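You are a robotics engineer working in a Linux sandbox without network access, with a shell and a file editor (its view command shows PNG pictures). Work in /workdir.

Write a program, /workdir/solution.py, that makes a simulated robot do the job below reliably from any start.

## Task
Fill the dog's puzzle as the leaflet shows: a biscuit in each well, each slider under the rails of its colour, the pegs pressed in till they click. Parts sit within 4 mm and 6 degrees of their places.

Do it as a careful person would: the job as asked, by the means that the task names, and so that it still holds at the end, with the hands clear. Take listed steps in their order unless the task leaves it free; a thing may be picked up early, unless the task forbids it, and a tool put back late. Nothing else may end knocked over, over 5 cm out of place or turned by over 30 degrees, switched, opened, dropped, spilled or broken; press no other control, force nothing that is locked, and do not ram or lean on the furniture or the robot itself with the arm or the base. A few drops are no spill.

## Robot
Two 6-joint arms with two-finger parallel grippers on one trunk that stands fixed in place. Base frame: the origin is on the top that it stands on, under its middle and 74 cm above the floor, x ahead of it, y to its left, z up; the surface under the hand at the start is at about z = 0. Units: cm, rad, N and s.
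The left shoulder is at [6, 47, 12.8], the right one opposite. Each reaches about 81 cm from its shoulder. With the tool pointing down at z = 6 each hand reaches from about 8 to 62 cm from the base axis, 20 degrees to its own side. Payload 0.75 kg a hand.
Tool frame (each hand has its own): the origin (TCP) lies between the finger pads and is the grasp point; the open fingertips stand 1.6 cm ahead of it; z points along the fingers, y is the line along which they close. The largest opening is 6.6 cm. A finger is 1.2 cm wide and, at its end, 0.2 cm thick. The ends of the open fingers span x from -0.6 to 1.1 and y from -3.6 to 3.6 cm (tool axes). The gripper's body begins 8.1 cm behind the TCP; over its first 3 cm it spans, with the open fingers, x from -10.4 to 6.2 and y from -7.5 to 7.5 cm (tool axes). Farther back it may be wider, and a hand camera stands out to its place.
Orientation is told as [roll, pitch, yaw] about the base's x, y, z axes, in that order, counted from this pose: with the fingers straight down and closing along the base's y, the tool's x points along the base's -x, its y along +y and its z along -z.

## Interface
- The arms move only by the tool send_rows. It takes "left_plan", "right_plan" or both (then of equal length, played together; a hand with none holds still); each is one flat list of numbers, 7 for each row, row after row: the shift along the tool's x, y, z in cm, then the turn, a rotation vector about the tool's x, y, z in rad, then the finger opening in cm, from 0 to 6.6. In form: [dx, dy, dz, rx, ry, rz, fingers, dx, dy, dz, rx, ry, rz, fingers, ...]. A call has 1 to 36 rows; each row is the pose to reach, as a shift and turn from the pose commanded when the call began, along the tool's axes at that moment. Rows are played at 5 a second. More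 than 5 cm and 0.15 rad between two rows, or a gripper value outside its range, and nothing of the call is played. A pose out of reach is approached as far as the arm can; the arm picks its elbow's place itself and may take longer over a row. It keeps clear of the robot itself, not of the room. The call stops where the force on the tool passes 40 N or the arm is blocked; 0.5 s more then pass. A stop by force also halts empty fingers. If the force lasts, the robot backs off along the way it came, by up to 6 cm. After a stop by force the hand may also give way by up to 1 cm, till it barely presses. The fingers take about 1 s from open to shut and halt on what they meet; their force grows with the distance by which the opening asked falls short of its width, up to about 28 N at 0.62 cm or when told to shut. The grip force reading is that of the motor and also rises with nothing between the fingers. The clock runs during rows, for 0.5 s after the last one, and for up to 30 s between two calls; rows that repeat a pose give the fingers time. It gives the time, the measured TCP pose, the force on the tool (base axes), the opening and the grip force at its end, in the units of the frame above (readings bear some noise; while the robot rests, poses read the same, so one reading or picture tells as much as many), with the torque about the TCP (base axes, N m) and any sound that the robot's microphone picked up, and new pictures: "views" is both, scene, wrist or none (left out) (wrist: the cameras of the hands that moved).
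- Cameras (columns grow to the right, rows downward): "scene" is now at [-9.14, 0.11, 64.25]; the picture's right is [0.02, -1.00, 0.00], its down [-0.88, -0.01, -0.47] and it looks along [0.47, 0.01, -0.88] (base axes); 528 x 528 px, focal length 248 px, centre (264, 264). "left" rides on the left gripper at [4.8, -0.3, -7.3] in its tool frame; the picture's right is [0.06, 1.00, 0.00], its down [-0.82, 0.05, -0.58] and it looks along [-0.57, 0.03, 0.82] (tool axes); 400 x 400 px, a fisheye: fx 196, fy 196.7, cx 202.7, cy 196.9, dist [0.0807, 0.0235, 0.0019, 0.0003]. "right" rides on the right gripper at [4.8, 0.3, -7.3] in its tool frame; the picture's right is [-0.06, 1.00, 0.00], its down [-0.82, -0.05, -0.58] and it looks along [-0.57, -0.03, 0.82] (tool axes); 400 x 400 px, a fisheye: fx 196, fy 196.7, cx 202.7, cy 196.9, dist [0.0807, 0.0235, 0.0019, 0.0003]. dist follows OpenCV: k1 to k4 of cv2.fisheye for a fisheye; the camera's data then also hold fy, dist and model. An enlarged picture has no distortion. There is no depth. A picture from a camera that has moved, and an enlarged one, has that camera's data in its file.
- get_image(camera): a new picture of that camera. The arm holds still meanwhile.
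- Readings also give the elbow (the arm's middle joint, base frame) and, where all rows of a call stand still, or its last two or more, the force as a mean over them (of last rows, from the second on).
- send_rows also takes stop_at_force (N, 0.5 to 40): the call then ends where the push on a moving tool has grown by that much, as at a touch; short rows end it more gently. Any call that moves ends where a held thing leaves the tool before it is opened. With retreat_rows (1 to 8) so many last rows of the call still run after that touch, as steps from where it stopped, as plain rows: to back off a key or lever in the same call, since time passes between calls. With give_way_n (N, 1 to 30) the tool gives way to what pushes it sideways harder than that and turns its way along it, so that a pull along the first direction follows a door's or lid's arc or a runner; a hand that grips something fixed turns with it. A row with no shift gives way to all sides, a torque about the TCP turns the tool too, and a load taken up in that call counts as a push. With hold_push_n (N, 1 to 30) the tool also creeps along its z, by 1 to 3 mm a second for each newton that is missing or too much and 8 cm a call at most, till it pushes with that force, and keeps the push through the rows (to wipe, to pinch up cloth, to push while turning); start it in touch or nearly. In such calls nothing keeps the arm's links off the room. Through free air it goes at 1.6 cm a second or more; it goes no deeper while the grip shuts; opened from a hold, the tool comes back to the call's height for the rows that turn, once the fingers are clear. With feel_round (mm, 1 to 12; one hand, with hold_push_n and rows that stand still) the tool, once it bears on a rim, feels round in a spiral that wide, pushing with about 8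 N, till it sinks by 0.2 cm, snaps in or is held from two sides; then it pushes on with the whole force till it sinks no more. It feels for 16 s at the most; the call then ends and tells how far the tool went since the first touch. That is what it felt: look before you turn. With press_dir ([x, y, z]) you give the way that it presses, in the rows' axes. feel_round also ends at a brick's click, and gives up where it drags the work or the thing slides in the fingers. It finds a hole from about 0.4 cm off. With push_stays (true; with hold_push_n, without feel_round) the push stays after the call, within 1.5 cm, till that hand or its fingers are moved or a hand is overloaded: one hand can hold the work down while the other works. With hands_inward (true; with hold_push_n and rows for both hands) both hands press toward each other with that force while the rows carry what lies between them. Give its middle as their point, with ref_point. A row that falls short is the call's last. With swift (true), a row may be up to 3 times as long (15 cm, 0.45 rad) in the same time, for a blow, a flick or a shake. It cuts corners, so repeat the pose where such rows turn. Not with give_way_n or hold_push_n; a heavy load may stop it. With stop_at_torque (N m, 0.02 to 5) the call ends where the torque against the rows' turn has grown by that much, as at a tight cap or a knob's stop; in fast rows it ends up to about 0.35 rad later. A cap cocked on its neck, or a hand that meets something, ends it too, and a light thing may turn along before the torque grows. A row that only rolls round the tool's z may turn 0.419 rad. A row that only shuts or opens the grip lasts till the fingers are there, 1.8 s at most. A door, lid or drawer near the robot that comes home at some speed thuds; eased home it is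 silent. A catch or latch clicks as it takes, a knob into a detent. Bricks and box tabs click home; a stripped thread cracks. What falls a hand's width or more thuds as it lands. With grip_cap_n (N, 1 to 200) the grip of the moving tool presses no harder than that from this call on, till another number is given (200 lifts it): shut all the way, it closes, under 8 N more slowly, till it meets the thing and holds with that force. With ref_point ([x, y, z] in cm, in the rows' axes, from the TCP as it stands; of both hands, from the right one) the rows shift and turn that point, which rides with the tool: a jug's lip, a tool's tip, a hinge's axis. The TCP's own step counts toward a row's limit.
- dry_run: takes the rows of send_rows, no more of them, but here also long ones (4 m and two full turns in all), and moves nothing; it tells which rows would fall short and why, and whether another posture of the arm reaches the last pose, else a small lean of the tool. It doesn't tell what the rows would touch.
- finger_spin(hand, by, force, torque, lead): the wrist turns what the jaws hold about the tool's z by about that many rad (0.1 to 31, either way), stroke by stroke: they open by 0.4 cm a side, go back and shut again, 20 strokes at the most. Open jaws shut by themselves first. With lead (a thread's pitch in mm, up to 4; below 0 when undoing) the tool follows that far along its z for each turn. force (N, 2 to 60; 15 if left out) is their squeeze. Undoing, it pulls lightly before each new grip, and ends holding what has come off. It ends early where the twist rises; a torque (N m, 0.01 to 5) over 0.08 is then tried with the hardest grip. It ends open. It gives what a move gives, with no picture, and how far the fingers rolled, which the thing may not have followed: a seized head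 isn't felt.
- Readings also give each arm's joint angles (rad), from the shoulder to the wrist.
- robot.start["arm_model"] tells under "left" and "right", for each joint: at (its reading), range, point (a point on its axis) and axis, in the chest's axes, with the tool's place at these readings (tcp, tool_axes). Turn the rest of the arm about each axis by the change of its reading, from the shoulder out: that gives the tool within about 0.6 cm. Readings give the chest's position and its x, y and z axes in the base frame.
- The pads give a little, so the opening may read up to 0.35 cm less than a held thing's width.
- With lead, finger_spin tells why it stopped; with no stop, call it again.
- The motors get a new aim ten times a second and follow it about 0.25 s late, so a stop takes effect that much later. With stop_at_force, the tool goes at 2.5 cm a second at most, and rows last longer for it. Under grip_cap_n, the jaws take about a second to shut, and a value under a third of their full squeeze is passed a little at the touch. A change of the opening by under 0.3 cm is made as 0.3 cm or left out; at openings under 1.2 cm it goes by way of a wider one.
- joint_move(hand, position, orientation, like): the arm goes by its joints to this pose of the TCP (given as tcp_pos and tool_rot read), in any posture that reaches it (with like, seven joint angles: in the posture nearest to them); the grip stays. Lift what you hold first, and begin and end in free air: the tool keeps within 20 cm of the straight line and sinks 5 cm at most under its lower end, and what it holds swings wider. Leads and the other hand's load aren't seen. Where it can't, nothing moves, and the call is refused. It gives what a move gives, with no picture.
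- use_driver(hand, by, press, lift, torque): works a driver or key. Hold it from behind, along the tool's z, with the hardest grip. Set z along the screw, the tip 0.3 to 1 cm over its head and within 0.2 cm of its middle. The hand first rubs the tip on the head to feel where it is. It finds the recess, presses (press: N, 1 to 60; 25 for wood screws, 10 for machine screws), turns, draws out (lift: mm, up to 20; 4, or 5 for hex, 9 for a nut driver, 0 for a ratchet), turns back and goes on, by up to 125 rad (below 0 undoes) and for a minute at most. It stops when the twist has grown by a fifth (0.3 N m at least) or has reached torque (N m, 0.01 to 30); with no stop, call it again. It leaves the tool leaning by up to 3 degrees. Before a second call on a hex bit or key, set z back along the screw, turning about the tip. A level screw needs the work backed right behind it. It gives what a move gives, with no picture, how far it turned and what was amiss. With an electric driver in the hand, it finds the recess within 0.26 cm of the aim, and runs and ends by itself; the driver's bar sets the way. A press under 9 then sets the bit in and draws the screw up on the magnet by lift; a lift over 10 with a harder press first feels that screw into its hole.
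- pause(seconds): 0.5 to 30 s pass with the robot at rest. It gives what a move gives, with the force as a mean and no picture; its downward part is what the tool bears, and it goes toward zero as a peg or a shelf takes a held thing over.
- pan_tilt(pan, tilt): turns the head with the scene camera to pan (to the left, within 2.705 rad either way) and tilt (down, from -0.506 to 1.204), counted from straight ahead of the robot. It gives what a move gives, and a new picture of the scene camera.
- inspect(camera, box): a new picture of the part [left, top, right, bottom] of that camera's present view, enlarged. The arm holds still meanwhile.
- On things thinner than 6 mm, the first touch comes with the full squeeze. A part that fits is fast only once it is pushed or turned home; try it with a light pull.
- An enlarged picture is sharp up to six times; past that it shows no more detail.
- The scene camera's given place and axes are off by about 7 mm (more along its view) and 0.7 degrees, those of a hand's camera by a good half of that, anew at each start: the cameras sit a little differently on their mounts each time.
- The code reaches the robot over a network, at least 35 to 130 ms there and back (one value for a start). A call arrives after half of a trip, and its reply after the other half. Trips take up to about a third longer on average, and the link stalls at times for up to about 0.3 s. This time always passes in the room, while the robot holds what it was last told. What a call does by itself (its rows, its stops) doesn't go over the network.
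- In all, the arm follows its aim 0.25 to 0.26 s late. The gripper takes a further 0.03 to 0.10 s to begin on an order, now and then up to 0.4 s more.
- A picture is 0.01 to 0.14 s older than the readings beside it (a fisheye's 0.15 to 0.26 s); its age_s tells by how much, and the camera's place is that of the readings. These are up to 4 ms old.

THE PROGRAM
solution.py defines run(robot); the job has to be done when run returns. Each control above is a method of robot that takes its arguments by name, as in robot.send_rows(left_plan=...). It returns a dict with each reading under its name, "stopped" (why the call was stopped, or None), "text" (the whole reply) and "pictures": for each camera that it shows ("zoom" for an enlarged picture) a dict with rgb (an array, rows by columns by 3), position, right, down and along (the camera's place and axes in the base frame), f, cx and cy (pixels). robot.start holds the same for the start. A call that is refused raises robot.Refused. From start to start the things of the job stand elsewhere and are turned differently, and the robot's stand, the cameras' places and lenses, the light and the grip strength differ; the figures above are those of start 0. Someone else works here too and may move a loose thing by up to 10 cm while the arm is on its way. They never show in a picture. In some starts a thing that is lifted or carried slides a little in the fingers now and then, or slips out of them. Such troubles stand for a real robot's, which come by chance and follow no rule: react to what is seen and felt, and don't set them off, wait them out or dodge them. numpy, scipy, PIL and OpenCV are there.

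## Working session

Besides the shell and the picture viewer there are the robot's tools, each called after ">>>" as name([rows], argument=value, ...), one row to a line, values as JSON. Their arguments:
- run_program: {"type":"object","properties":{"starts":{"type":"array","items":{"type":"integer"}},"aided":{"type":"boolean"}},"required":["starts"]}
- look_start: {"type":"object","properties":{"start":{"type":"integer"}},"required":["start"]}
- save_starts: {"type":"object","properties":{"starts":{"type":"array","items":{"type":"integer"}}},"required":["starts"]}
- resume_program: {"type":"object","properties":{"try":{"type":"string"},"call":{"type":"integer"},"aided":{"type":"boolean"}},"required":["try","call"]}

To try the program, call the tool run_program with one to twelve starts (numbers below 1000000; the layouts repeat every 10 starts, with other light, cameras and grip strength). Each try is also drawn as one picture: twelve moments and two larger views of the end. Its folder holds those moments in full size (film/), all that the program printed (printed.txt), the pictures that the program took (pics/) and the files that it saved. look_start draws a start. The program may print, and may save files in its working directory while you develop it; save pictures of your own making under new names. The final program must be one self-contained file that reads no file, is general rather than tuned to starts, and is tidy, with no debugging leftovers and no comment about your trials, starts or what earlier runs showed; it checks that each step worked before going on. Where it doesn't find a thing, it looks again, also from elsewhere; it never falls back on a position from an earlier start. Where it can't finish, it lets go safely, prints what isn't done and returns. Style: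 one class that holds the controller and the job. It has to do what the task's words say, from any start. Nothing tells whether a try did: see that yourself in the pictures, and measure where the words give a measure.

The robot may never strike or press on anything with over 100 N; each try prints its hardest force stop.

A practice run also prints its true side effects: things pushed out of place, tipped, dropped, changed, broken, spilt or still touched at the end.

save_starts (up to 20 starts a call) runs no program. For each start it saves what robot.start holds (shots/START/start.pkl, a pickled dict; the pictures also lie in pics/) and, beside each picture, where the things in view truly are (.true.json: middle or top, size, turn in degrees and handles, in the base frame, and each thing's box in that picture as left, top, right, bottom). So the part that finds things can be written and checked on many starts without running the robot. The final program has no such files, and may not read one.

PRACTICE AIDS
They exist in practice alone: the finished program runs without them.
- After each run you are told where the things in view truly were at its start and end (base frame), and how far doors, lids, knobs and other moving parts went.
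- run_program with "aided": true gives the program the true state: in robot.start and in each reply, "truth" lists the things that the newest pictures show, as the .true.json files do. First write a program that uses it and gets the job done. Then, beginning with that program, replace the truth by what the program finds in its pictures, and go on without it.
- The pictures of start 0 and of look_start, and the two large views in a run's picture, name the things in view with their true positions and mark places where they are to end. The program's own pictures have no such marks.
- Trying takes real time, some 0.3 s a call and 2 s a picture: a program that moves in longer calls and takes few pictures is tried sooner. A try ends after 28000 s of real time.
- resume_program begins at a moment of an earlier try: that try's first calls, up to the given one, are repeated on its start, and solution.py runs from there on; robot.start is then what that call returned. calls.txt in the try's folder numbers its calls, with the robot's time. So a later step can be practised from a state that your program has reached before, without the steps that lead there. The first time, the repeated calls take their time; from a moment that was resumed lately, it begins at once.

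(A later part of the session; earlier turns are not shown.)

View /tmp/m.png

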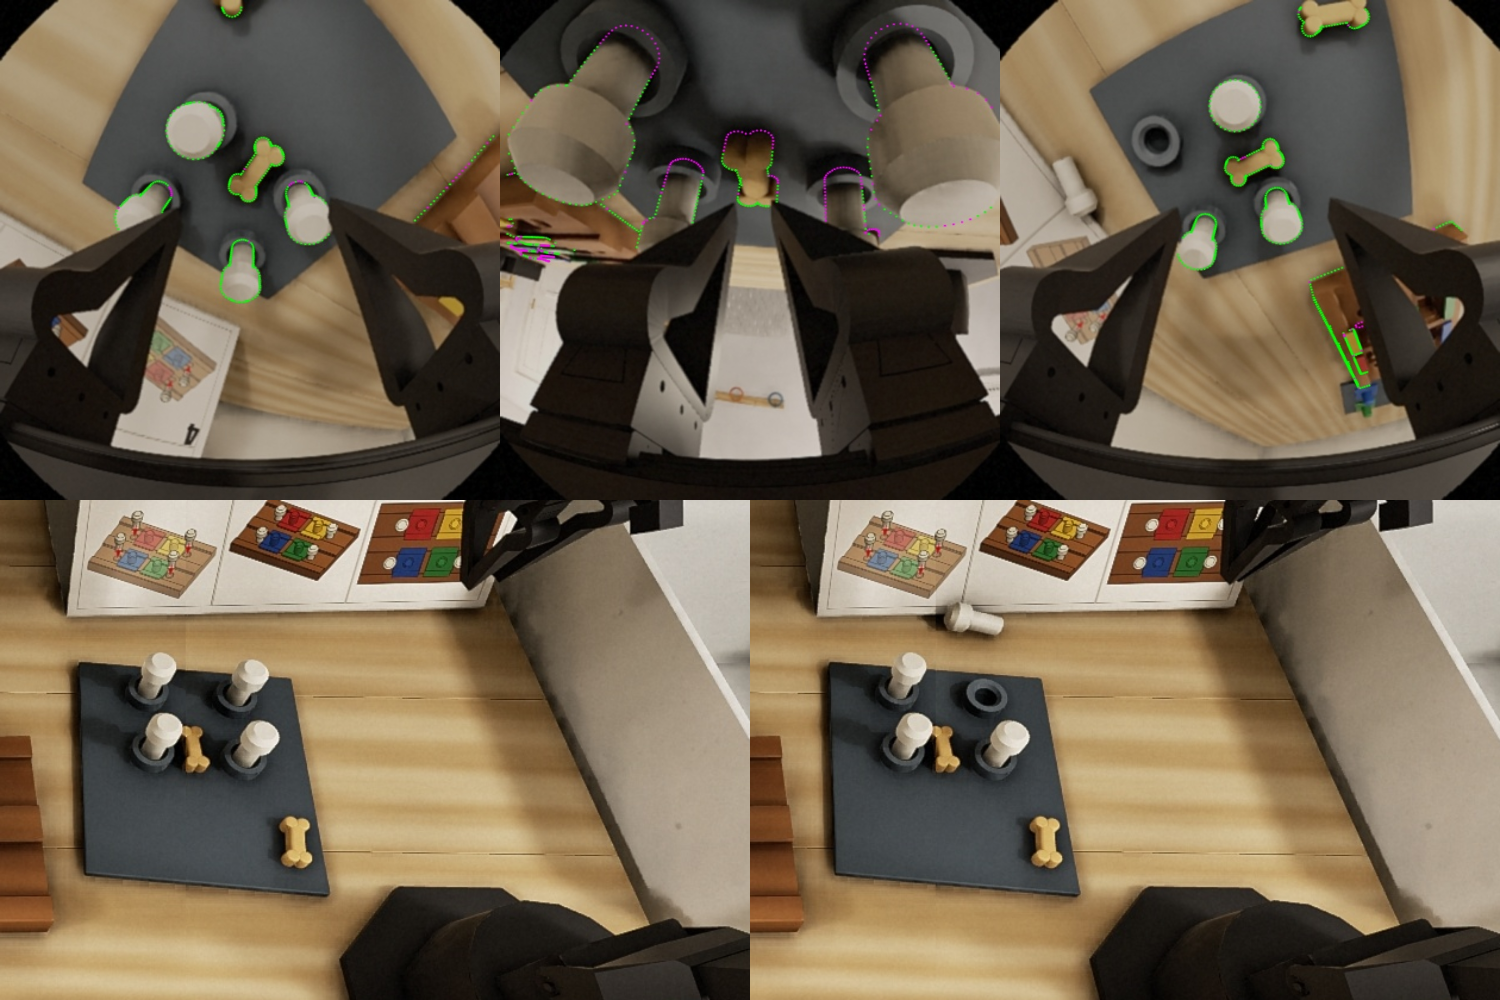

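```bash
cd /workdir && cat dev/build.sh && wc -l dev/p*.py && cat dev/p1_geom.py dev/p2_shapes.py
```

```text
#!/bin/bash
cd /workdir
cat dev/p1_geom.py dev/p2_shapes.py dev/p3_vision.py dev/p4_arm.py dev/p5_job.py > solution.py
for f in "$@"; do cat dev/$f.py >> solution.py; done
python -m py_compile solution.py && wc -l solution.py
  196 dev/p1_geom.py
  117 dev/p2_shapes.py
  254 dev/p3_vision.py
  187 dev/p3_vision_old.py
   68 dev/p4_arm.py
  927 dev/p5_job.py
   46 dev/prep.py
 1795 total
"""Fill the dog's puzzle: biscuits into the wells, sliders under their rails, pegs into the holes.

Lengths are in cm, angles in rad, poses are 4 x 4 matrices.
"""
from itertools import product
from types import SimpleNamespace

import cv2
import numpy as np
from scipy.linalg import block_diag
from scipy.spatial import ConvexHull
from scipy.spatial.transform import Rotation

inv = np.linalg.inv
norm = np.linalg.norm


# ---------------------------------------------------------------- poses

def shift(x=0.0, y=0.0, z=0.0):
    pose = np.eye(4)
    pose[:3, 3] = x, y, z
    return pose


def turn(x=0.0, y=0.0, z=0.0):
    pose = np.eye(4)
    pose[:3, :3] = cv2.Rodrigues(np.array([x, y, z], float))[0]
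    return pose


def flat(x, y, z, yaw):
    return shift(x, y, z) @ turn(z=yaw)


def apply(pose, points):
    return np.asarray(points, float) @ pose[:3, :3].T + pose[:3, 3]


def unit(vectors):
    return vectors / np.maximum(norm(vectors, axis=-1, keepdims=True), 1e-9)


def yaw_of(pose):
    return np.arctan2(pose[1, 0] - pose[0, 1], pose[0, 0] + pose[1, 1])


def azimuth(vector):
    return np.arctan2(vector[1], vector[0])


def wrap(angle, period=2 * np.pi):
    return (angle + period / 2) % period - period / 2


def gap(pose, other):
    """The shift and the rotation vector, in world axes, that lead from other to pose."""
    spin = Rotation.from_matrix(pose[:3, :3] @ other[:3, :3].T).as_rotvec()
    return np.r_[pose[:3, 3] - other[:3, 3], spin]


def nudged(pose, step):
    """The pose shifted by step[:3] and turned about its origin by step[3:], in world axes."""
    moved = turn(*step[3:]) @ pose
    moved[:3, 3] = pose[:3, 3] + step[:3]
    return moved


# ---------------------------------------------------------------- cameras

def camera_pose(picture):
    axes = np.array([picture["right"], picture["down"], picture["along"]], float).T
    pose = shift(*picture["position"])
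    pose[:3, :3] = Rotation.from_matrix(axes).as_matrix()
    return pose


def fisheye_radius(angle, dist):
    return angle * np.polyval([*dist[::-1], 1.0], angle ** 2)


def project(picture, points):
    """Array coordinates (column, row) of points given in the camera's axes."""
    f = np.array([picture["f"], picture.get("fy", picture["f"])])
    centre = np.array([picture["cx"], picture["cy"]]) - 0.5
    if "dist" not in picture:
        return points[..., :2] / np.maximum(points[..., 2:], 1e-3) * f + centre
    off_axis = np.maximum(norm(points[..., :2], axis=-1, keepdims=True), 1e-9)
    angle = np.arctan2(off_axis, points[..., 2:])
    return points[..., :2] / off_axis * fisheye_radius(angle, picture["dist"]) * f + centre


def rays_of(picture, pixels):
    """Unit directions in the camera's axes of array coordinates (column, row)."""
    f = np.array([picture["f"], picture.get("fy", picture["f"])])
    plane = (np.asarray(pixels, float) + 0.5 - [picture["cx"], picture["cy"]]) / f
    radius = norm(plane, axis=-1, keepdims=True)
    if "dist" in picture:
        table = np.linspace(0, 1.6, 400)
        angle = np.interp(radius, fisheye_radius(table, picture["dist"]), table)
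    else:
        angle = np.arctan(radius)
    return np.concatenate([unit(plane) * np.sin(angle), np.cos(angle)], axis=-1)


def sample(image, pixels):
    """Bilinear samples of a float32 image at an (n, m, 2) array of coordinates."""
    return cv2.remap(image, pixels.astype(np.float32), None, cv2.INTER_LINEAR,
                     borderMode=cv2.BORDER_REPLICATE)


def in_frame(picture, pixels, margin=3):
    rows, columns = picture["rgb"].shape[:2]
    inside = (pixels >= margin).all(-1) & (pixels < [columns - margin, rows - margin]).all(-1)
    if "dist" in picture:
        inside &= norm(pixels - [picture["cx"], picture["cy"]], axis=-1) < 1.15 * picture["f"]
    return inside


# ---------------------------------------------------------------- solids

def solid(corners, paint, spacing=0.2):
    """A convex solid: its bounding planes, and points along its edges with the two faces there."""
    corners = np.asarray(corners, float)
    hull = ConvexHull(corners)
    normals = hull.equations[:, :3]
    marks = []
    for face, (triangle, neighbours) in enumerate(zip(hull.simplices, hull.neighbors)):
        for k, other in enumerate(neighbours):
            if other > face and normals[face] @ normals[other] < 1 - 1e-6:
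                a, b = corners[np.delete(triangle, k)]
                count = max(1, round(norm(b - a) / spacing))
                marks += [np.r_[a + (b - a) * (i + 0.5) / count, (b - a) / count, normals[face], normals[other]]
                          for i in range(count)]
    middle = (corners.min(0) + corners.max(0)) / 2
    return SimpleNamespace(paint=paint, planes=np.unique(hull.equations.round(6) + 0.0, axis=0), corners=corners,
                           marks=np.array(marks), middle=middle, radius=norm(corners - middle, axis=1).max())


def block(xs, ys, zs, paint, spacing=0.2):
    return solid([(x, y, z) for x in xs for y in ys for z in zs], paint, spacing)


def lathe(profile, paint, x=0.0, y=0.0, sides=32):
    """A convex solid of revolution about an upright axis; the profile lists (radius, height)."""
    angles = np.arange(sides) * 2 * np.pi / sides
    return solid([(x + r * np.cos(a), y + r * np.sin(a), z) for r, z in profile for a in angles], paint)


def middle_of(shape):
    corners = np.concatenate([body.corners for body in shape])
    return (corners.min(0) + corners.max(0)) / 2


def foot_of(shape, pose):
    """The height of a shape's lowest point in this pose."""
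    return min(apply(pose, body.corners)[:, 2].min() for body in shape)


def room_between(one, other):
    """About how far two things are apart; below zero if they overlap."""
    least = np.inf
    for a, b in ((one, other), (other, one)):
        points = apply(inv(b.pose) @ a.pose, np.concatenate([body.marks[:, :3] for body in a.shape]))
        least = min(least, *((points @ body.planes[:, :3].T + body.planes[:, 3]).max(1).min() for body in b.shape))
    return least


def entry_depths(body, eye, directions):
    """How far each ray from the eye runs till it enters a solid (infinite if it misses)."""
    depths = np.full(len(directions), np.inf)
    to_middle = body.middle - eye
    near = np.flatnonzero((directions @ to_middle) ** 2 > to_middle @ to_middle - body.radius ** 2)
    if len(near):
        slope = directions[near] @ body.planes[:, :3].T
        slope[np.abs(slope) < 1e-9] = 1e-9
        cross = -(body.planes[:, :3] @ eye + body.planes[:, 3]) / slope
        enter = np.where(slope < 0, cross, -np.inf).max(1)
        leave = np.where(slope > 0, cross, np.inf).min(1)
        depths[near] = np.where((enter < leave) & (enter > 0), enter, np.inf)
    return depths


def cast(things, eye, directions):
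    """For rays from the eye: depth of the first hit, index of the thing and of the paint (-1 if none)."""
    depth = np.full(len(directions), np.inf)
    owner = np.full(len(directions), -1)
    paint = np.full(len(directions), -1)
    for index, thing in enumerate(things):
        local_eye = apply(inv(thing.pose), eye)
        local = directions @ thing.pose[:3, :3]
        for body in thing.shape:
            hit = entry_depths(body, local_eye, local)
            closer = hit < depth
            depth[closer], owner[closer], paint[closer] = hit[closer], index, body.paint
    return depth, owner, paint


# ---------------------------------------------------------------- the things of the job

RED, YELLOW, BLUE, GREEN, WOOD, TRAY, BAKE, WHITE, BLACK, TABLE = range(10)
COLOURS = (RED, YELLOW, BLUE, GREEN)
TABLE_COLOUR = (148, 117, 75)
PAINTS = {  # the spread of each paint's tint, and its colours from deep shade to full light
    RED: (0.20, [(46, 3, 2), (79, 6, 4), (117, 13, 8), (157, 25, 18), (190, 55, 45)]),
    YELLOW: (0.16, [(56, 35, 2), (106, 71, 6), (149, 106, 13), (181, 137, 25), (235, 190, 55)]),
    BLUE: (0.22, [(2, 7, 29), (6, 18, 52), (13, 35, 85), (27, 56, 118), (60, 95, 175)]),
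    GREEN: (0.22, [(5, 26, 4), (12, 47, 10), (22, 74, 20), (40, 105, 38), (75, 145, 70)]),
    WOOD: (0.10, [(22, 8, 3), (55, 25, 8), (94, 51, 20), (118, 69, 32), (165, 110, 70)]),
    TRAY: (0.08, [(18, 20, 19), (33, 37, 37), (49, 54, 56), (75, 82, 86)]),
    BAKE: (0.07, [(55, 34, 9), (77, 49, 16), (135, 95, 45), (184, 139, 72), (245, 198, 115)]),
    WHITE: (0.08, [(70, 63, 52), (146, 133, 112), (204, 193, 174), (255, 250, 240)]),
    BLACK: (0.10, [(0, 0, 0), (7, 5, 4), (11, 9, 7), (25, 22, 18)]),
    TABLE: (0.07, [(70, 50, 26), (99, 73, 40), (145, 112, 68), (177, 144, 96), (220, 182, 130)]),
}

# The puzzle's frame has y along its two channels. Each half of a channel is a bay with a well, rails and a hole.
BAYS = [(1, 1), (-1, 1), (1, -1), (-1, -1)]
HALF_BOARD = np.array([8.5, 13.5])
CHANNEL_X, WELL_Y, HOLE_Y, ENTRY_Y = 4.0, 3.6, 7.72, 10.0
TRAY_TOP, WELL_FLOOR, HOLE_FLOOR, CHANNEL_FLOOR, RIDGE_TOP, RAIL_TOP = 0.9, 0.7, 0.7, 2.4, 3.06, 3.5


def board_shape(paints):
    """The puzzle with rails of these paints, bay by bay; wells and holes are drawn as dark patches."""
    (half_x, half_y), patch = HALF_BOARD, (CHANNEL_FLOOR, CHANNEL_FLOOR + 0.01)
    base, ridge = (0, CHANNEL_FLOOR), (CHANNEL_FLOOR - 0.01, RIDGE_TOP)
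    shape = [block((-7, 7), (-0.6, 0.6), ridge, WOOD, 0.4)]
    shape += [block((-half_x, half_x), ys, base, WOOD, 0.4) for ys in ((-half_y, -6), (-1.2, 1.2), (6, half_y))]
    shape += [block(xs, (-6, 6), base, WOOD, 0.4) for xs in ((-half_x, -5.44), (-2.56, 2.56), (5.44, half_x))]
    shape += [block(xs, (-half_y, half_y), ridge, WOOD, 0.4) for xs in ((-half_x, -6.4), (-1.6, 1.6), (6.4, half_x))]
    for (side, end), paint in zip(BAYS, paints):
        x = side * CHANNEL_X
        shape += [block((x + k * 1.85, x + k * 3.15), (end * 0.6, end * 6.3), (3.08, RAIL_TOP), paint) for k in (1, -1)]
        shape.append(block((x - 1.44, x + 1.44), (end * 1.2, end * 6.0), patch, BLACK))
        shape.append(lathe([(0.96, z) for z in patch], BLACK, x, end * HOLE_Y))
    return shape


def slider_shape(paint):
    plate = [(i * x, j * y, z) for x, y in ((2.98, 2.04), (2.73, 2.29))
             for i in (1, -1) for j in (1, -1) for z in (0, 0.58)]
    return [solid(plate, paint), lathe([(1.1, 0.58), (1.1, 2.68), (0.78, 3.0)], paint)]


def biscuit_shape():
    waist = [(x, j * y, z) for x in (-1.55, 1.55) for j in (1, -1)
             for y, z in ((0.43, 0.05), (0.58, 0.15), (0.58, 1.09), (0.43, 1.24))]
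    return [solid(waist, BAKE)] + [lathe([(0.54, 0), (0.54, 1.2), (0.46, 1.28)], BAKE, x, y, 20)
                                   for x in (-1.555, 1.555) for y in (-0.475, 0.475)]


def peg_shape():
    return [lathe([(0.75, 0), (0.9, 0.15), (0.9, 3.46)], WHITE),
            lathe([(1.22, 3.46), (1.35, 3.62), (1.35, 4.8), (0.93, 5.22)], WHITE)]


def jaw_shapes(opening, sections, paint, spacing):
    """A solid on each jaw, through cross sections (z, least x, greatest x, inner y, outer y) in the tool frame."""
    return [solid([(x, side * (opening / 2 + y), z) for z, *bounds in sections for x in bounds[:2] for y in bounds[2:]],
                  paint, spacing) for side in (1, -1)]


def finger_shape(opening):
    return jaw_shapes(opening, [(1.6, -0.16, 0.85, -0.015, 0.145), (-3.8, -2.1, 1.92, 0.535, 2.565)], BLACK, 0.2)


def palm_shape(opening):
    sections = [(-3.6, -2.5, 2.2, 0.45, 2.6), (-4.6, -3, 3, 0.5, 2.9),
                (-5.8, -3, 3.1, 0.5, 3), (-8.1, -2.2, 2.2, 0.6, 3)]
    return jaw_shapes(opening, sections, BLACK, 5) + [block((-3, 2.6), (-7.5, 7.5), (-11, -7.7), BLACK, 5)]


def thing(shape, pose, **facts):
    return SimpleNamespace(shape=shape, pose=pose, **facts)


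def new_part(paint, pose):
    """A loose part. Once it is seated it has a bay, and it is sure once that needs no more checking."""
    return thing(SHAPES[paint], pose, kind=KINDS[paint], paint=paint, bay=None, sure=False)


def centre_of(part):
    return apply(part.pose, middle_of(part.shape))


def is_toppled(part):
    return part.pose[2, 2] < 0.7


def spun(part, pose, spin):
    """A pose of the part, turned about its axis by as much of this spin as leaves its looks the same."""
    return pose @ turn(z=spin if part.kind == "peg" else np.pi * round(spin / np.pi))


def yaws(attitude, span, count):
    return [turn(z=span * k / count) @ attitude for k in range(count)]


SHAPES = {BAKE: biscuit_shape(), WHITE: peg_shape(), **{paint: slider_shape(paint) for paint in COLOURS}}
SLAB = [block(*np.outer(HALF_BOARD, (-1, 1)), (0, RIDGE_TOP), WOOD, 5)]
SOCKET = [lathe([(1.8, 0), (1.8, 1.2)], TRAY)]
LEAFLET = [solid([(x, y, z) for x, z in ((0, 0), (9.6, 26.5), (19.3, 0)) for y in (-21, 21)], WHITE, 2)]
HAND_BODY = block((-10.4, 6.2), (-7.5, 7.5), (-11.1, -8.1), BLACK, 1)
KINDS = {BAKE: "biscuit", **dict.fromkeys(COLOURS, "slider"), WHITE: "peg"}
PLACES = {"biscuit": (WELL_Y, WELL_FLOOR), "slider": (WELL_Y, CHANNEL_FLOOR), "peg": (HOLE_Y, HOLE_FLOOR)}
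BISCUIT_LENGTH = 4.19
PEG_LEAN = 1.44  # of a peg that lies on its side
ATTITUDES = {  # the ways in which a part can rest, upright first
    "biscuit": [yaws(np.eye(4), np.pi, 18), yaws(turn(x=np.pi / 2), np.pi, 18)],
    "slider": [yaws(np.eye(4), np.pi, 18), yaws(turn(x=2.09), 2 * np.pi, 24), yaws(turn(y=2.3), 2 * np.pi, 24)],
    "peg": [[np.eye(4)], yaws(turn(y=PEG_LEAN), 2 * np.pi, 24), [turn(y=np.pi)]],
}
```

```bash
cd /workdir && cat dev/p4_arm.py
```

```text
# ---------------------------------------------------------------- kinematics

JOINTS = [0, 1, 3, 4, 5, 6]
FINGERS_DOWN = turn(y=np.pi)


def hand_pose(place, yaw, tilt=0.0):
    """A tool pose with the fingers down, leaning away from the hand's camera by the tilt."""
    return flat(*place, yaw) @ turn(y=-tilt) @ FINGERS_DOWN


def chain_of(start, side):
    model = start["arm_model"][side]
    chest = np.array(start["chest position"])
    tool = shift(*(chest + model["tcp"]))
    tool[:3, :3] = Rotation.from_matrix(np.array(model["tool_axes"]).T).as_matrix()
    return SimpleNamespace(angles=np.array(model["at"])[JOINTS], limits=np.array(model["range"])[JOINTS], tool=tool,
                           points=np.array(model["point"])[JOINTS] + chest, axes=unit(np.array(model["axis"])[JOINTS]))


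def forward(chain, angles):
    """The tool's pose at these joint angles, and how it shifts and turns with each of them."""
    link = np.eye(4)
    points, axes = np.zeros((2, 6, 3))
    for k, (point, axis, change) in enumerate(zip(chain.points, chain.axes, angles - chain.angles)):
        points[k], axes[k] = apply(link, point), link[:3, :3] @ axis
        link = link @ shift(*point) @ turn(*(axis * change)) @ shift(*-point)
    pose = link @ chain.tool
    return pose, np.c_[np.cross(axes, pose[:3, 3] - points), axes].T


def elbow_at(chain, angles):
    swing, lean = (turn(*(chain.axes[k] * (angles - chain.angles)[k])) for k in (0, 1))
    return chain.points[1] + apply(swing @ lean, chain.points[2] - chain.points[1])


def inverse(chain, pose, angles):
    """The joint angles, near the given ones, that bring the tool to the pose; None if there are none."""
    for _ in range(40):
        here, jacobian = forward(chain, angles)
        step = np.linalg.lstsq(jacobian, gap(pose, here), rcond=None)[0]
        angles = angles + step * min(1.0, 0.3 / max(np.abs(step).max(), 1e-9))
        if np.abs(step).max() < 1e-4:
            return angles
    return None


def between(start, end, longest, widest):
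    """Evenly spaced poses after start up to end, no farther apart than the given shift and turn."""
    change = gap(end, start)
    count = max(1, int(np.ceil(max(norm(change[:3]) / longest, norm(change[3:]) / widest))))
    return [nudged(start, change * k / count) for k in range(1, count + 1)]


def error_terms(chain, angles):
    """How the usual flaws of an arm (joint zeros, sag, its stand) each move the tool off its reading."""
    pose, jacobian = forward(chain, angles)
    sag = jacobian[:, 1:5] * jacobian[2, 1:5] / 50
    stand = np.r_[np.cross(np.eye(3), pose[:3, 3] - chain.points[0]).T, np.eye(3)]
    return np.c_[0.035 * jacobian, 0.02 * sag, np.eye(6, 3), 0.012 * stand]


def lag_scale(chain, angles):
    """The joints' friction here against its usual value; the shoulder's grows with the arm's reach."""
    reach = abs(forward(chain, angles)[1][2, 1])
    return np.array([1, (reach + 10) / 45, 1, 1, 1, 1])
```

```bash
cd /workdir && sed -n 1,470p dev/p5_job.py
```

```text
# ---------------------------------------------------------------- the controller and the job

STIFFNESS = np.array([200.0, 340.0, 280.0, 30.0, 105.0, 25.0])  # N m per rad
FRICTION_LAGS = np.array([[-3, -33, -11, -3, -4, -4], [3, -4, 0, 3, 3, 4]]) / 1000  # turning back, turning on
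FINGERTIPS = (0.35, 0, 1.6)
CLEAR_HEIGHT = 7.2
ELBOW_RADIUS = 4.7
NEAREST_WALL = 54.5  # the left arm's foot reaches this far
FULL_FORCE = 32
ROUNDS = 25
TILTS = np.radians([0, 5, 10, 15, 20, 25, 30, 35, -10, -20, -30])
ROLLS = (0, 0.17, -0.17, 0.35, -0.35)
GRIPS = {  # the height on the part, its place between the fingers, its width, the fingers' play, their force
    "biscuit": dict(height=0.92, pad=(0.32, 0, 1.3), width=1.16, plays=(1.0, 0.45), force=6, firm=True),
    "slider": dict(height=1.9, pad=(0.3, 0, 0.9), width=2.2, plays=(2.0, 1.0), force=200, firm=True),
    "peg": dict(height=4.3, pad=(0.3, 0, 1.0), width=2.7, plays=(1.9, 1.0), force=200, firm=True),
}


class PuzzleFiller:
    """Finds the puzzle and its parts, and puts them together with both arms.

    A step that goes wrong raises an error; the job then frees the hands, looks anew and tries again.
    """

    def __init__(self, robot):
        self.robot = robot
        self.arms = [
            SimpleNamespace(side=side, sign=sign, chain=chain_of(robot.start, side), opening=6.6, squeeze=200,
                            load=None, lags=FRICTION_LAGS.copy(), flaws=np.zeros(16), doubt=np.eye(16),
                            rest=np.zeros(6), seen_at=np.zeros(3), mount=None, gains=None, calibrated=False)
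            for side, sign in (("left", 1), ("right", -1))]
        self.scene = robot.start["pictures"]["scene"]
        self.scene_camera = camera_pose(self.scene)
        self.board = self.view = None
        self.wall, self.stops = NEAREST_WALL, 0
        self.bays = [SimpleNamespace(x=side * CHANNEL_X, end=end, paint=None, presses=0, clicked=False)
                     for side, end in BAYS]
        self.parts, self.trays, self.sockets, self.leaflets = [], [], [], []
        self.misses, self.grasps, self.sounds = [], [], []
        self.note(robot.start)
        for arm in self.arms:
            arm.aim = arm.read

    # ------------------------------------------------------------ moving

    def note(self, reply):
        """Takes over the readings of a reply."""
        self.reply = reply
        self.sounds.append(reply.get("heard") or "")
        for arm in self.arms:
            attitude = turn(*Rotation.from_euler("xyz", reply[arm.side + "_tool_rot"]).as_rotvec())
            arm.read = shift(*reply[arm.side + "_tcp_pos"]) @ attitude @ FINGERS_DOWN
            angles = np.array(reply[arm.side + "_joint angles"])[JOINTS]
            exact = inverse(arm.chain, arm.read, angles)
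            arm.angles = angles if exact is None else exact
            arm.width = reply[arm.side + "_opening"]

    def error(self, arm, angles):
        """How far the tool truly lies from its reading at these angles, as the hand's camera has shown."""
        away = norm(forward(arm.chain, angles)[0][:3, 3] - arm.seen_at)
        return error_terms(arm.chain, angles) @ arm.flaws + arm.rest * np.exp(-(away / 15) ** 2)

    def learn_error(self, arm, tool):
        """Updates the arm's flaws from a true pose of the tool (a Kalman step)."""
        terms, seen = error_terms(arm.chain, arm.angles), gap(tool, arm.read)
        noise = np.diag([0.12] * 3 + [0.008] * 3) ** 2
        gain = arm.doubt @ terms.T @ inv(terms @ arm.doubt @ terms.T + noise)
        arm.flaws = arm.flaws + gain @ (seen - terms @ arm.flaws)
        arm.doubt = arm.doubt - gain @ terms @ arm.doubt + 0.0004 * np.eye(len(arm.flaws))
        arm.rest, arm.seen_at = seen - terms @ arm.flaws, arm.read[:3, 3]

    def tool(self, arm):
        return nudged(arm.read, self.error(arm, arm.angles))

    def angles_for(self, arm, pose, near=None):
        """The joint readings at which the tool truly has this pose, if it is in reach and clear of the wall."""
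        angles = np.array([-arm.sign * self.outward(arm, pose[:3, 3]), 0.2, 1.7, 0, 1.2, 0]) if near is None else near
        for _ in range(2):
            angles = inverse(arm.chain, nudged(pose, -self.error(arm, angles)), angles)
            if angles is None:
                break
        else:
            inside = (angles > arm.chain.limits[:, 0] + 0.05) & (angles < arm.chain.limits[:, 1] - 0.05)
            if inside.all() and angles[2] > 0.35 and elbow_at(arm.chain, angles)[1] + ELBOW_RADIUS < self.wall:
                return angles
        raise ValueError(f"the {arm.side} arm can't reach {pose[:3, 3].round(1)}")

    def at_ease(self, arm, pose):
        """Whether the arm takes a pose with a well bent elbow, far from the wall, the leaflet and its limits."""
        try:
            angles = self.angles_for(arm, pose)
        except ValueError:
            return False
        spare = np.abs(arm.chain.limits - angles[:, None]).min()
        leftmost = max(elbow_at(arm.chain, angles)[1] + ELBOW_RADIUS, apply(pose, HAND_BODY.corners)[:, 1].max())
        clear = all(room_between(thing([HAND_BODY], pose), leaflet) > 1.2 for leaflet in self.leaflets)
        return angles[2] > 0.85 and spare > 0.15 and leftmost < self.wall - 1 and clear

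    def clears_body(self, arm, pose):
        """Whether the hand keeps clear of the robot itself in this pose, even if it strays toward the shoulder."""
        aim = shift(*0.5 * unit(arm.chain.points[0, :2] - pose[:2, 3])) @ nudged(pose, -self.error(arm, arm.angles))
        return "robot's body" not in self.robot.dry_run(**self.rows(arm, [shift(z=6) @ aim, aim]))["text"]

    def rows(self, arm, poses):
        rows = [[*gap(inv(arm.aim) @ pose, np.eye(4)), arm.opening] for pose in poses]
        return {arm.side + "_plan": np.ravel(rows).tolist()}

    def command(self, arm, angles):
        """Commands a posture outright, so that the pose from which rows count is known exactly."""
        arm.aim = forward(arm.chain, angles)[0]
        turns = Rotation.from_matrix((arm.aim @ FINGERS_DOWN)[:3, :3]).as_euler("xyz")
        self.note(self.robot.joint_move(hand=arm.side, position=arm.aim[:3, 3].tolist(), orientation=turns.tolist(),
                                        like=np.insert(angles, 2, 0).tolist()))

    def send(self, arm, poses, **options):
        """Plays one call's commanded poses. Notices if the load is gone, and returns what cut the call short."""
        self.note(self.robot.send_rows(**self.rows(arm, poses), grip_cap_n=arm.squeeze, **options))
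        hitch = self.reply["stopped"] or next((text for key, text in self.reply.items() if "out of reach" in key), None)
        arm.aim = poses[-1]
        if hitch or options:
            self.command(arm, arm.angles + arm.lags.mean(0) * lag_scale(arm.chain, arm.angles))
        if arm.load and arm.width < 0.5 * min(arm.load.grip.width, 2):
            part, arm.load = arm.load, None
            self.parts = [other for other in self.parts if other is not part]
            raise RuntimeError(f"the {part.kind} slipped out of the fingers")
        return hitch

    def play(self, arm, aims, hold=1):
        """Sends the arm through these commanded poses."""
        path = []
        for start, end in zip([arm.aim, *aims], aims):
            path += between(start, end, 4.0, 0.14)
        path += [path[-1]] * hold
        for first in range(0, len(path), 36):
            hitch = self.send(arm, path[first:first + 36])
            if hitch:
                self.stops += "force" in hitch or "blocked" in hitch
                raise RuntimeError(f"the {arm.side} arm was held up: {hitch}")

    def lag(self, arm):
        aimed = inverse(arm.chain, arm.aim, arm.angles)
        return np.zeros(6) if aimed is None else (aimed - arm.angles) / lag_scale(arm.chain, arm.angles)

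    def drive(self, arm, path, touching=False):
        """Follows a path of joint angles, leading each joint by what its friction takes in that direction."""
        aims, angles, lag, way = [], arm.angles, np.clip(self.lag(arm), *arm.lags), np.zeros(6)
        for ahead in path:
            way = np.where(np.abs(ahead - angles) > 0.0007, np.sign(ahead - angles), way)
            lag = np.where(way == 0, lag, np.where(way > 0, arm.lags[1], arm.lags[0]))
            aims.append(forward(arm.chain, ahead + lag * lag_scale(arm.chain, ahead))[0])
            angles = ahead
        self.play(arm, aims)
        if not touching and self.reply[arm.side + "_wrist_force"][2] < 9:
            lag = self.lag(arm)
            for row, moved in enumerate((way < 0, way > 0)):
                arm.lags[row, moved] += 0.6 * np.clip(lag - arm.lags[row], -0.02, 0.02)[moved]
            arm.lags = np.sort(np.clip(arm.lags, FRICTION_LAGS - 0.022, FRICTION_LAGS + 0.022), axis=0)

    def move(self, arm, *goals, stride=2.5, touching=False):
        """Takes the tool along straight lines through these true poses."""
        path, angles = [], arm.angles
        for start, end in zip([self.tool(arm), *goals], goals):
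            for pose in between(start, end, stride, 0.12):
                angles = self.angles_for(arm, pose, angles)
                path.append(angles)
        self.drive(arm, path, touching)

    def settle(self, arm, goal, tolerance):
        """Trims the pose till the fingertips, or what they hold, are this near the goal sideways."""
        point = arm.load.pose[:3, 3] if arm.load else FINGERTIPS
        for attempt in range(7):
            tool = self.tool(arm)
            miss = gap(goal @ shift(*point), tool @ shift(*point))
            if miss[2] < -0.3 and self.reply[arm.side + "_wrist_force"][2] > 9:  # it has come to rest on something
                self.press(arm, 0)
                return miss
            if attempt == 6 or (norm(miss[:2]) < tolerance and abs(miss[2]) < 0.2 and norm(miss[3:]) < 0.02):
                return miss
            jacobian = forward(arm.chain, arm.angles)[1]
            jacobian[:3] += np.cross(jacobian[3:].T, tool[:3, :3] @ point).T
            weights = 1 / np.array([0.02, 0.02, 0.08, 0.008, 0.008, 0.005])
            reluctance = np.diag(1 / np.array([0.006, 0.003, 0.006, 0.015, 0.015, 0.03]))
            if norm(miss[:3]) > 0.4:
                reluctance /= 10
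            rows, wanted = np.r_[jacobian * weights[:, None], reluctance], np.r_[miss * weights, np.zeros(6)]
            self.drive(arm, [arm.angles + np.linalg.lstsq(rows, wanted, rcond=None)[0]])

    def press(self, arm, force):
        """Pushes straight down with about this force."""
        torques = forward(arm.chain, arm.angles)[1][2] * -force / 100
        ease = arm.lags.mean(0) * [1, 0, 1, 1, 1, 1]
        goal = forward(arm.chain, arm.angles + ease + torques / STIFFNESS)[0]
        self.play(arm, between(arm.aim, goal, 0.4, 0.1), hold=2)

    def lowest(self, arm, tool):
        """The height of the lowest point of the hand and its load, with the tool in this pose."""
        heights = [apply(tool, FINGERTIPS)[2], foot_of([HAND_BODY], tool)]
        return min(heights + [foot_of(arm.load.shape, tool @ arm.load.pose)] if arm.load else heights)

    def raised(self, arm, tool):
        return shift(z=max(0.0, CLEAR_HEIGHT - self.lowest(arm, tool))) @ tool

    def travel(self, arm, goal):
        """Rises over everything on the table, swings across by the joints, and goes down to the goal."""
        start = self.angles_for(arm, self.raised(arm, self.tool(arm)), arm.angles)
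        end = self.angles_for(arm, self.raised(arm, goal))
        swing = np.linspace(start, end, 2 + int(np.abs((end - start) * [1.6, 1.6, 1.6, 1, 1, 1]).max() / 0.1))
        poses = [nudged(forward(arm.chain, angles)[0], self.error(arm, angles)) for angles in swing]
        self.move(arm, *(self.raised(arm, pose) for pose in poses), goal, stride=3.5)

    def grip(self, arm, opening, squeeze=None):
        arm.opening, arm.squeeze = opening, squeeze or arm.squeeze
        self.play(arm, [arm.aim], hold=2)

    def outward(self, arm, place):
        """The direction from the shoulder to a place: the yaw in which the hand is at ease there."""
        return azimuth(place[:2] - arm.chain.points[0, :2])

    def easy_tilts(self, arm, place, yaw, height=9):
        """The leans with which the hand is at ease at this height over a place, the handiest first."""
        return [tilt for tilt in TILTS if self.at_ease(arm, hand_pose((*place[:2], height), yaw, tilt))] or [0.6]

    def over(self, arm, place, height, swivel=0.0):
        """An easy pose of the tool at this height over a place."""
        yaw = self.outward(arm, place) + swivel
        return hand_pose((*place[:2], height), yaw, self.easy_tilts(arm, place, yaw, height)[0])

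    def park(self, arm):
        """Takes the arm out of the scene camera's view, to a commanded pose that is known exactly."""
        home = hand_pose((30, 40 * arm.sign, 24), -0.28 * arm.sign)
        if norm(gap(arm.aim, home)) < 1e-3:
            return
        angles = inverse(arm.chain, home, self.angles_for(arm, home))
        try:
            self.travel(arm, nudged(home, self.error(arm, angles)))
        except ValueError:  # from a stretched or twisted posture: straight up, then by the joints
            rise = max(0, CLEAR_HEIGHT + 6 - self.lowest(arm, self.tool(arm)))
            self.send(arm, between(arm.aim, shift(z=rise) @ arm.aim, 2, 0.1))
        self.command(arm, angles)

    # ------------------------------------------------------------ what is known of the table

    def on_board(self, place):
        return (np.abs(apply(inv(self.board.pose), (*place[:2], 0))[:2]) < HALF_BOARD).all()

    def level_at(self, place):
        """The height of the top at a place: the puzzle, a tray or the table."""
        if self.on_board(place):
            return CHANNEL_FLOOR
        spot = tuple(map(float, place[:2]))
        return TRAY_TOP if any(cv2.pointPolygonTest(tray, spot, False) > 0 for tray in self.trays) else 0.0

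    def room_for(self, item, but):
        """How far a thing would be from all that stands on the table, but for one part."""
        others = [other for other in self.parts + self.sockets
                  if other is not but and norm(other.pose[:3, 3] - item.pose[:3, 3]) < 20]
        return min(room_between(item, other) for other in [self.bare_board(), *others])

    def bare_board(self):
        return thing([body for body in self.board.shape if body.paint != BLACK], self.board.pose)

    def seat(self, bay, y, z, sign=1):
        """The pose of a part in a bay, this far from the middle and at this height, for the hand of this sign."""
        return self.board.pose @ flat(bay.x, bay.end * y, z, -sign * np.pi / 2)

    def misfit(self, part, bay):
        """How far a part lies from its place in a bay: along the channel, across it, upward, and in yaw."""
        pose = inv(self.seat(bay, *PLACES[part.kind])) @ part.pose
        return np.r_[pose[:3, 3], 0.0 if part.kind == "peg" else wrap(yaw_of(pose), np.pi)]

    def is_home(self, part, bay):
        misfit = self.misfit(part, bay)
        square = abs(misfit[3]) < 0.08 and part.pose[2, 2] > 0.98
        return norm(misfit[:2]) < 0.33 and misfit[2] < 0.5 and square and (bay.clicked or part.kind != "peg")

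    def in_channel(self, pose, bay):
        x, y, z = (inv(self.board.pose) @ pose)[:3, 3]
        return abs(x - bay.x) < 0.4 and y * bay.end > 0 and z < CHANNEL_FLOOR + 0.4 and pose[2, 2] > 0.996

    def misses_at(self, place):
        """How often the hand went to take a part at this place in vain."""
        return sum(norm((place - miss)[:2]) < 2.5 for miss in self.misses)

    def open_bays(self, kind):
        return [bay for bay in self.bays if not any(part.bay is bay and part.kind == kind for part in self.parts)]

    def bay_for(self, part):
        """The open bay in which a part lies already, else the first one that takes it."""
        bays = [bay for bay in self.open_bays(part.kind) if part.kind != "slider" or part.paint == bay.paint]
        return next((bay for bay in bays if norm(self.misfit(part, bay)[:2]) < 2), bays[0])

    # ------------------------------------------------------------ searching pictures

    def overview(self, ahead):
        """A band across the table, this far ahead, pieced together from three enlarged scene pictures."""
        rows, columns = self.scene["rgb"].shape[:2]
        side = columns // 3
        middle = project(self.scene, apply(inv(self.scene_camera), (ahead, 0, 0)))[1]
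        top = int(np.clip(middle - side / 2, 0, rows - side))
        tiles = [self.robot.inspect(camera="scene", box=[k * side, top, (k + 1) * side, top + side])["pictures"]["zoom"]
                 for k in range(3)]
        picture = dict(tiles[0], rgb=np.hstack([tile["rgb"] for tile in tiles]))
        return develop(picture, table_gains(picture))

    def rail_paints(self, picture, pose):
        """The paint of each bay's rails, with the puzzle in this pose."""
        paints = []
        for bay in self.bays:
            rails = [[(bay.x + x, bay.end * y, RAIL_TOP) for x in (-2.5, 2.5) for y in np.linspace(1.5, 5.5, 9)]]
            pixels = project(picture, apply(inv(self.scene_camera) @ pose, rails))
            paints.append(max(COLOURS, key=lambda paint: sample(picture["maps"][paint], pixels).sum()))
        return paints

    def find_board(self, picture):
        """Finds the puzzle and its rails' colours, if it can; its known size also corrects the camera's pose."""
        camera, like = self.scene_camera, picture["maps"][[WOOD, *COLOURS]].sum(0)
        guesses = [best_match(picture, camera, like, pixel, SLAB, yaws(turn(z=-np.pi / 2), np.pi, 60), 0)[1]
                   for pixel in peaks(like, 181, 0.2)[:2]]
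        guesses = [pose @ shift(x, y) for pose in guesses for x, y in ((0, 1), (0, -1), (1, 0), (-1, 0))]
        fits = []
        for pose in guesses + ([self.board.pose] if self.board else []):
            paints = self.rail_paints(picture, pose)
            seated = [thing(part.shape, inv(camera) @ pose @ inv(self.board.pose) @ part.pose)
                      for part in self.parts if part.bay]
            found = fit(picture, camera, [0] * 6 if self.board else [0.7, 0.7, 1, 0.012, 0.012, 0.012],
                        [thing(board_shape(paints), pose)], [(2, 2, 0, 0, 0, 0.1)], seated, (16, 10, 5, 2.5))
            if len(set(paints)) == len(paints) and found.share[0] > 0.5:
                fits.append((found, paints))
        if fits:
            found, paints = max(fits, key=lambda pair: pair[0].share[0])
            self.scene_camera, self.board = found.camera, thing(board_shape(paints), found.poses[0])
            for bay, paint in zip(self.bays, paints):
                bay.paint = paint
        return bool(fits)

    def find_wall(self, picture):
        """How far, at the least, the table reaches to the left, where a wall runs along it."""
        xs, ys = np.meshgrid(np.arange(22, 32), np.arange(NEAREST_WALL, 70, 0.25))
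        pixels = project(picture, apply(inv(self.scene_camera), np.stack([xs, ys + 1.5, 0 * xs], -1)))
        table = sample(picture["maps"][[TABLE, BAKE, WOOD]].sum(0), pixels) * in_frame(picture, pixels)
        return ys[np.argmin(table.mean(1) > 0.4), 0]

    def find_leaflets(self, picture):
        """The standing leaflet, if the long white edge of its foot shows on the table."""
        poses = np.array([flat(x, y, 0, yaw) for x in np.arange(25, 55, 0.5) for y in range(-44, 45, 2)
                          for yaw in np.radians(range(-15, 16, 2))])
        edge = np.array([(x, y, 0, 1) for x in (-0.7, 0.7) for y in range(-20, 21, 2)])
        pixels = project(picture, (inv(self.scene_camera) @ poses @ edge.T)[:, :3].transpose(0, 2, 1))
        white = np.concatenate([sample(picture["maps"][WHITE], batch) for batch in np.array_split(pixels, 4)])
        contrast = np.diff(white.reshape(len(poses), 2, -1).mean(2))[:, 0]
        return [thing(LEAFLET, poses[contrast.argmax()])] if contrast.max() > 0.45 else []

    def likeness(self, picture, camera, paint):
        """The map of a paint, with the rails and the seated parts that look like it toned down."""
        like, alike = (biscuit_map(picture), (BAKE, YELLOW)) if paint == BAKE else (picture["maps"][paint], (paint,))
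        most = np.ones_like(like)
        for item in [self.board, *(part for part in self.parts if part.bay)]:
            for body in (body for body in item.shape if body.paint in alike):
                pixels = project(picture, apply(inv(camera) @ item.pose, body.corners))
                cv2.fillConvexPoly(most, cv2.convexHull(np.int32(pixels)), 0.25)
        return np.minimum(like, cv2.erode(most, np.ones((3, 3))))

    def on_table(self, picture, camera, place):
        """Whether a place lies within reach on the table, and not on the trunk, the leaflet or the floor."""
        if self.level_at(place) > 0:
            return True
        side = int(12 * picture["f"] / camera[2, 3])
        pixel = tuple(map(float, project(picture, apply(inv(camera), place))))
        shares = [cv2.getRectSubPix(layer, (side, side), pixel).mean() for layer in picture["maps"]]
        bare = shares[TABLE] + shares[BAKE] + shares[TRAY] + shares[WOOD]
        clear = all(room_between(thing(SOCKET, shift(*place)), leaflet) > 0.6 for leaflet in self.leaflets)
        within = -8 < place[0] < 56 and abs(place[1]) < 52 and norm(place[:2]) > 7.5
        return within and clear and bare > 0.35 and shares[WHITE] < 0.35

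    def missing(self, paint):
        return (1 if paint in COLOURS else len(self.bays)) - sum(part.paint == paint for part in self.parts)

    def find_parts(self, picture, camera, paint, least=0.33):
        """Adds the likeliest parts of one paint in a picture, as many as are missing, if they stand out well enough."""
        kind, shape, like = KINDS[paint], SHAPES[paint], self.likeness(picture, camera, paint)
        width = int((2.7 if kind == "slider" else 1.65) * picture["f"] / camera[2, 3]) | 1
        attitudes, matches = sum(ATTITUDES[kind], []), []
        for pixel in peaks(like, width, 0.12)[:120]:
            place, steep = ground_point(picture, camera, pixel, 2.0), camera[2, :3] @ rays_of(picture, pixel) < -0.45
            if steep and self.on_table(picture, camera, place):
                score, pose = best_match(picture, camera, like, pixel, shape, attitudes, self.level_at(place))
                found = fit(picture, camera, [0] * 6, [thing(shape, pose)], [(0.4, 0.4, 0, 0, 0, 0.15)], (), (4, 2.5))
                if not self.on_board(place):  # a plain outline makes up for a faint colour
                    score += max(0, found.share[0] - 0.5)
                matches.append((score * 0.8 ** self.misses_at(place), new_part(paint, found.poses[0])))
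        for score, part in sorted(matches, key=lambda match: -match[0]):
            apart = all(norm((centre_of(part) - centre_of(other))[:2]) > 1.9
                        for other in self.parts if other.paint == paint)
            if self.missing(paint) and score > least and apart:
                self.parts.append(part)

    def shows(self, picture, camera, part):
        """Whether a part shows in its place: by its outline or, a biscuit deep in its well, by its colour."""
        if part.kind == "biscuit":
            top = [[(x, y, 1.3) for x in np.linspace(-1.5, 1.5, 13)] for y in np.linspace(-0.7, 0.7, 7)]
            part.sure = sample(biscuit_map(picture), project(picture, apply(inv(camera) @ part.pose, top))).mean() > 0.1
            return part.sure
        blinds = self.blinds(camera, [other for other in self.parts if other.bay and other is not part])
        found = fit(picture, camera, [0] * 6, [part], [(0.3, 0.3, 0, 0, 0, 0.03)], blinds, (6, 3, 2.5))
        return found.share[0] > 0.4 and norm(gap(found.poses[0], part.pose)) < 0.35

    def survey(self):
        """Parks the arms, finds the puzzle and the loose parts anew, and checks the seated parts."""
        for arm in self.arms:
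            self.park(arm)
        for ahead in (23, 33, 13):
            picture = self.overview(ahead)
            if self.find_board(picture):
                break
        else:
            raise RuntimeError("the puzzle isn't to be seen")
        camera, self.wall, self.leaflets = self.scene_camera, self.find_wall(picture), self.find_leaflets(picture)
        trays = patches(picture["maps"][TRAY], 12000)
        self.trays = [np.float32([ground_point(picture, camera, pixel, TRAY_TOP)[:2] for pixel in tray[:, 0]])
                      for tray in trays]
        rule_out_table(picture, [*trays, project(picture, apply(inv(camera) @ self.board.pose, SLAB[0].corners))])
        seated = [part for part in self.parts if part.bay]
        for part in seated:
            part.pose = self.seat(part.bay, *PLACES[part.kind])
        self.parts = [part for part in seated if part.sure or self.shows(picture, camera, part)]
        fallen = [new_part(BAKE, self.seat(bay, *PLACES["biscuit"])) for bay in self.open_bays("biscuit")]
        self.parts += [part for part in fallen if self.shows(picture, camera, part)]
        for ahead in (None, 5, 40):
            if ahead and any(map(self.missing, KINDS)):
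                picture = self.overview(ahead)
            for paint in filter(self.missing, KINDS):
                self.find_parts(picture, camera, paint)
        self.sockets = self.sockets or [thing(SOCKET, part.pose) for part in self.parts if part.kind == "peg"]

    def search(self, kind):
        """Looks for a missing part with the hands' cameras, from several places over the table."""
        for arm in self.arms:
            self.ready(arm)
            for x, y in ((2, 24), (14, 12), (16, 30), (30, 30), (32, 8)):
                self.travel(arm, self.over(arm, np.array([x, y * arm.sign]), 17))
                self.look(arm)
                for paint in (paint for paint in KINDS if KINDS[paint] == kind and self.missing(paint)):
                    self.find_parts(self.view.picture, self.view.camera, paint, least=0.42)
                if self.loose(kind):
                    return
        self.misses = []
        raise LookupError(f"no loose {kind} is to be seen")

    def loose(self, kind):
        return [part for part in self.parts if part.kind == kind and not part.bay]

    # ------------------------------------------------------------ measuring with the hands' cameras

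    def photo(self, arm):
        return self.robot.get_image(camera=arm.side)["pictures"][arm.side]

    def find_mount(self, arm):
        """Measures where the camera sits on the hand, from the outline of the open fingers."""
        self.grip(arm, 6.6)
        for x, y in ((30, 40), (8, 22), (36, 14)):
            self.travel(arm, self.over(arm, np.array([x, y * arm.sign]), 20))
            picture = self.photo(arm)
            arm.gains = table_gains(picture)
            tool = inv(camera_pose(picture)) @ arm.read
            found = fit(develop(picture, arm.gains), np.eye(4), [0] * 6, [thing(finger_shape(6.6), tool)],
                        [[0.4] * 3 + [0.007] * 3], [thing(palm_shape(6.6), tool)], (20, 12, 6, 3, 3))
            if found.share[0] > 0.6:
```

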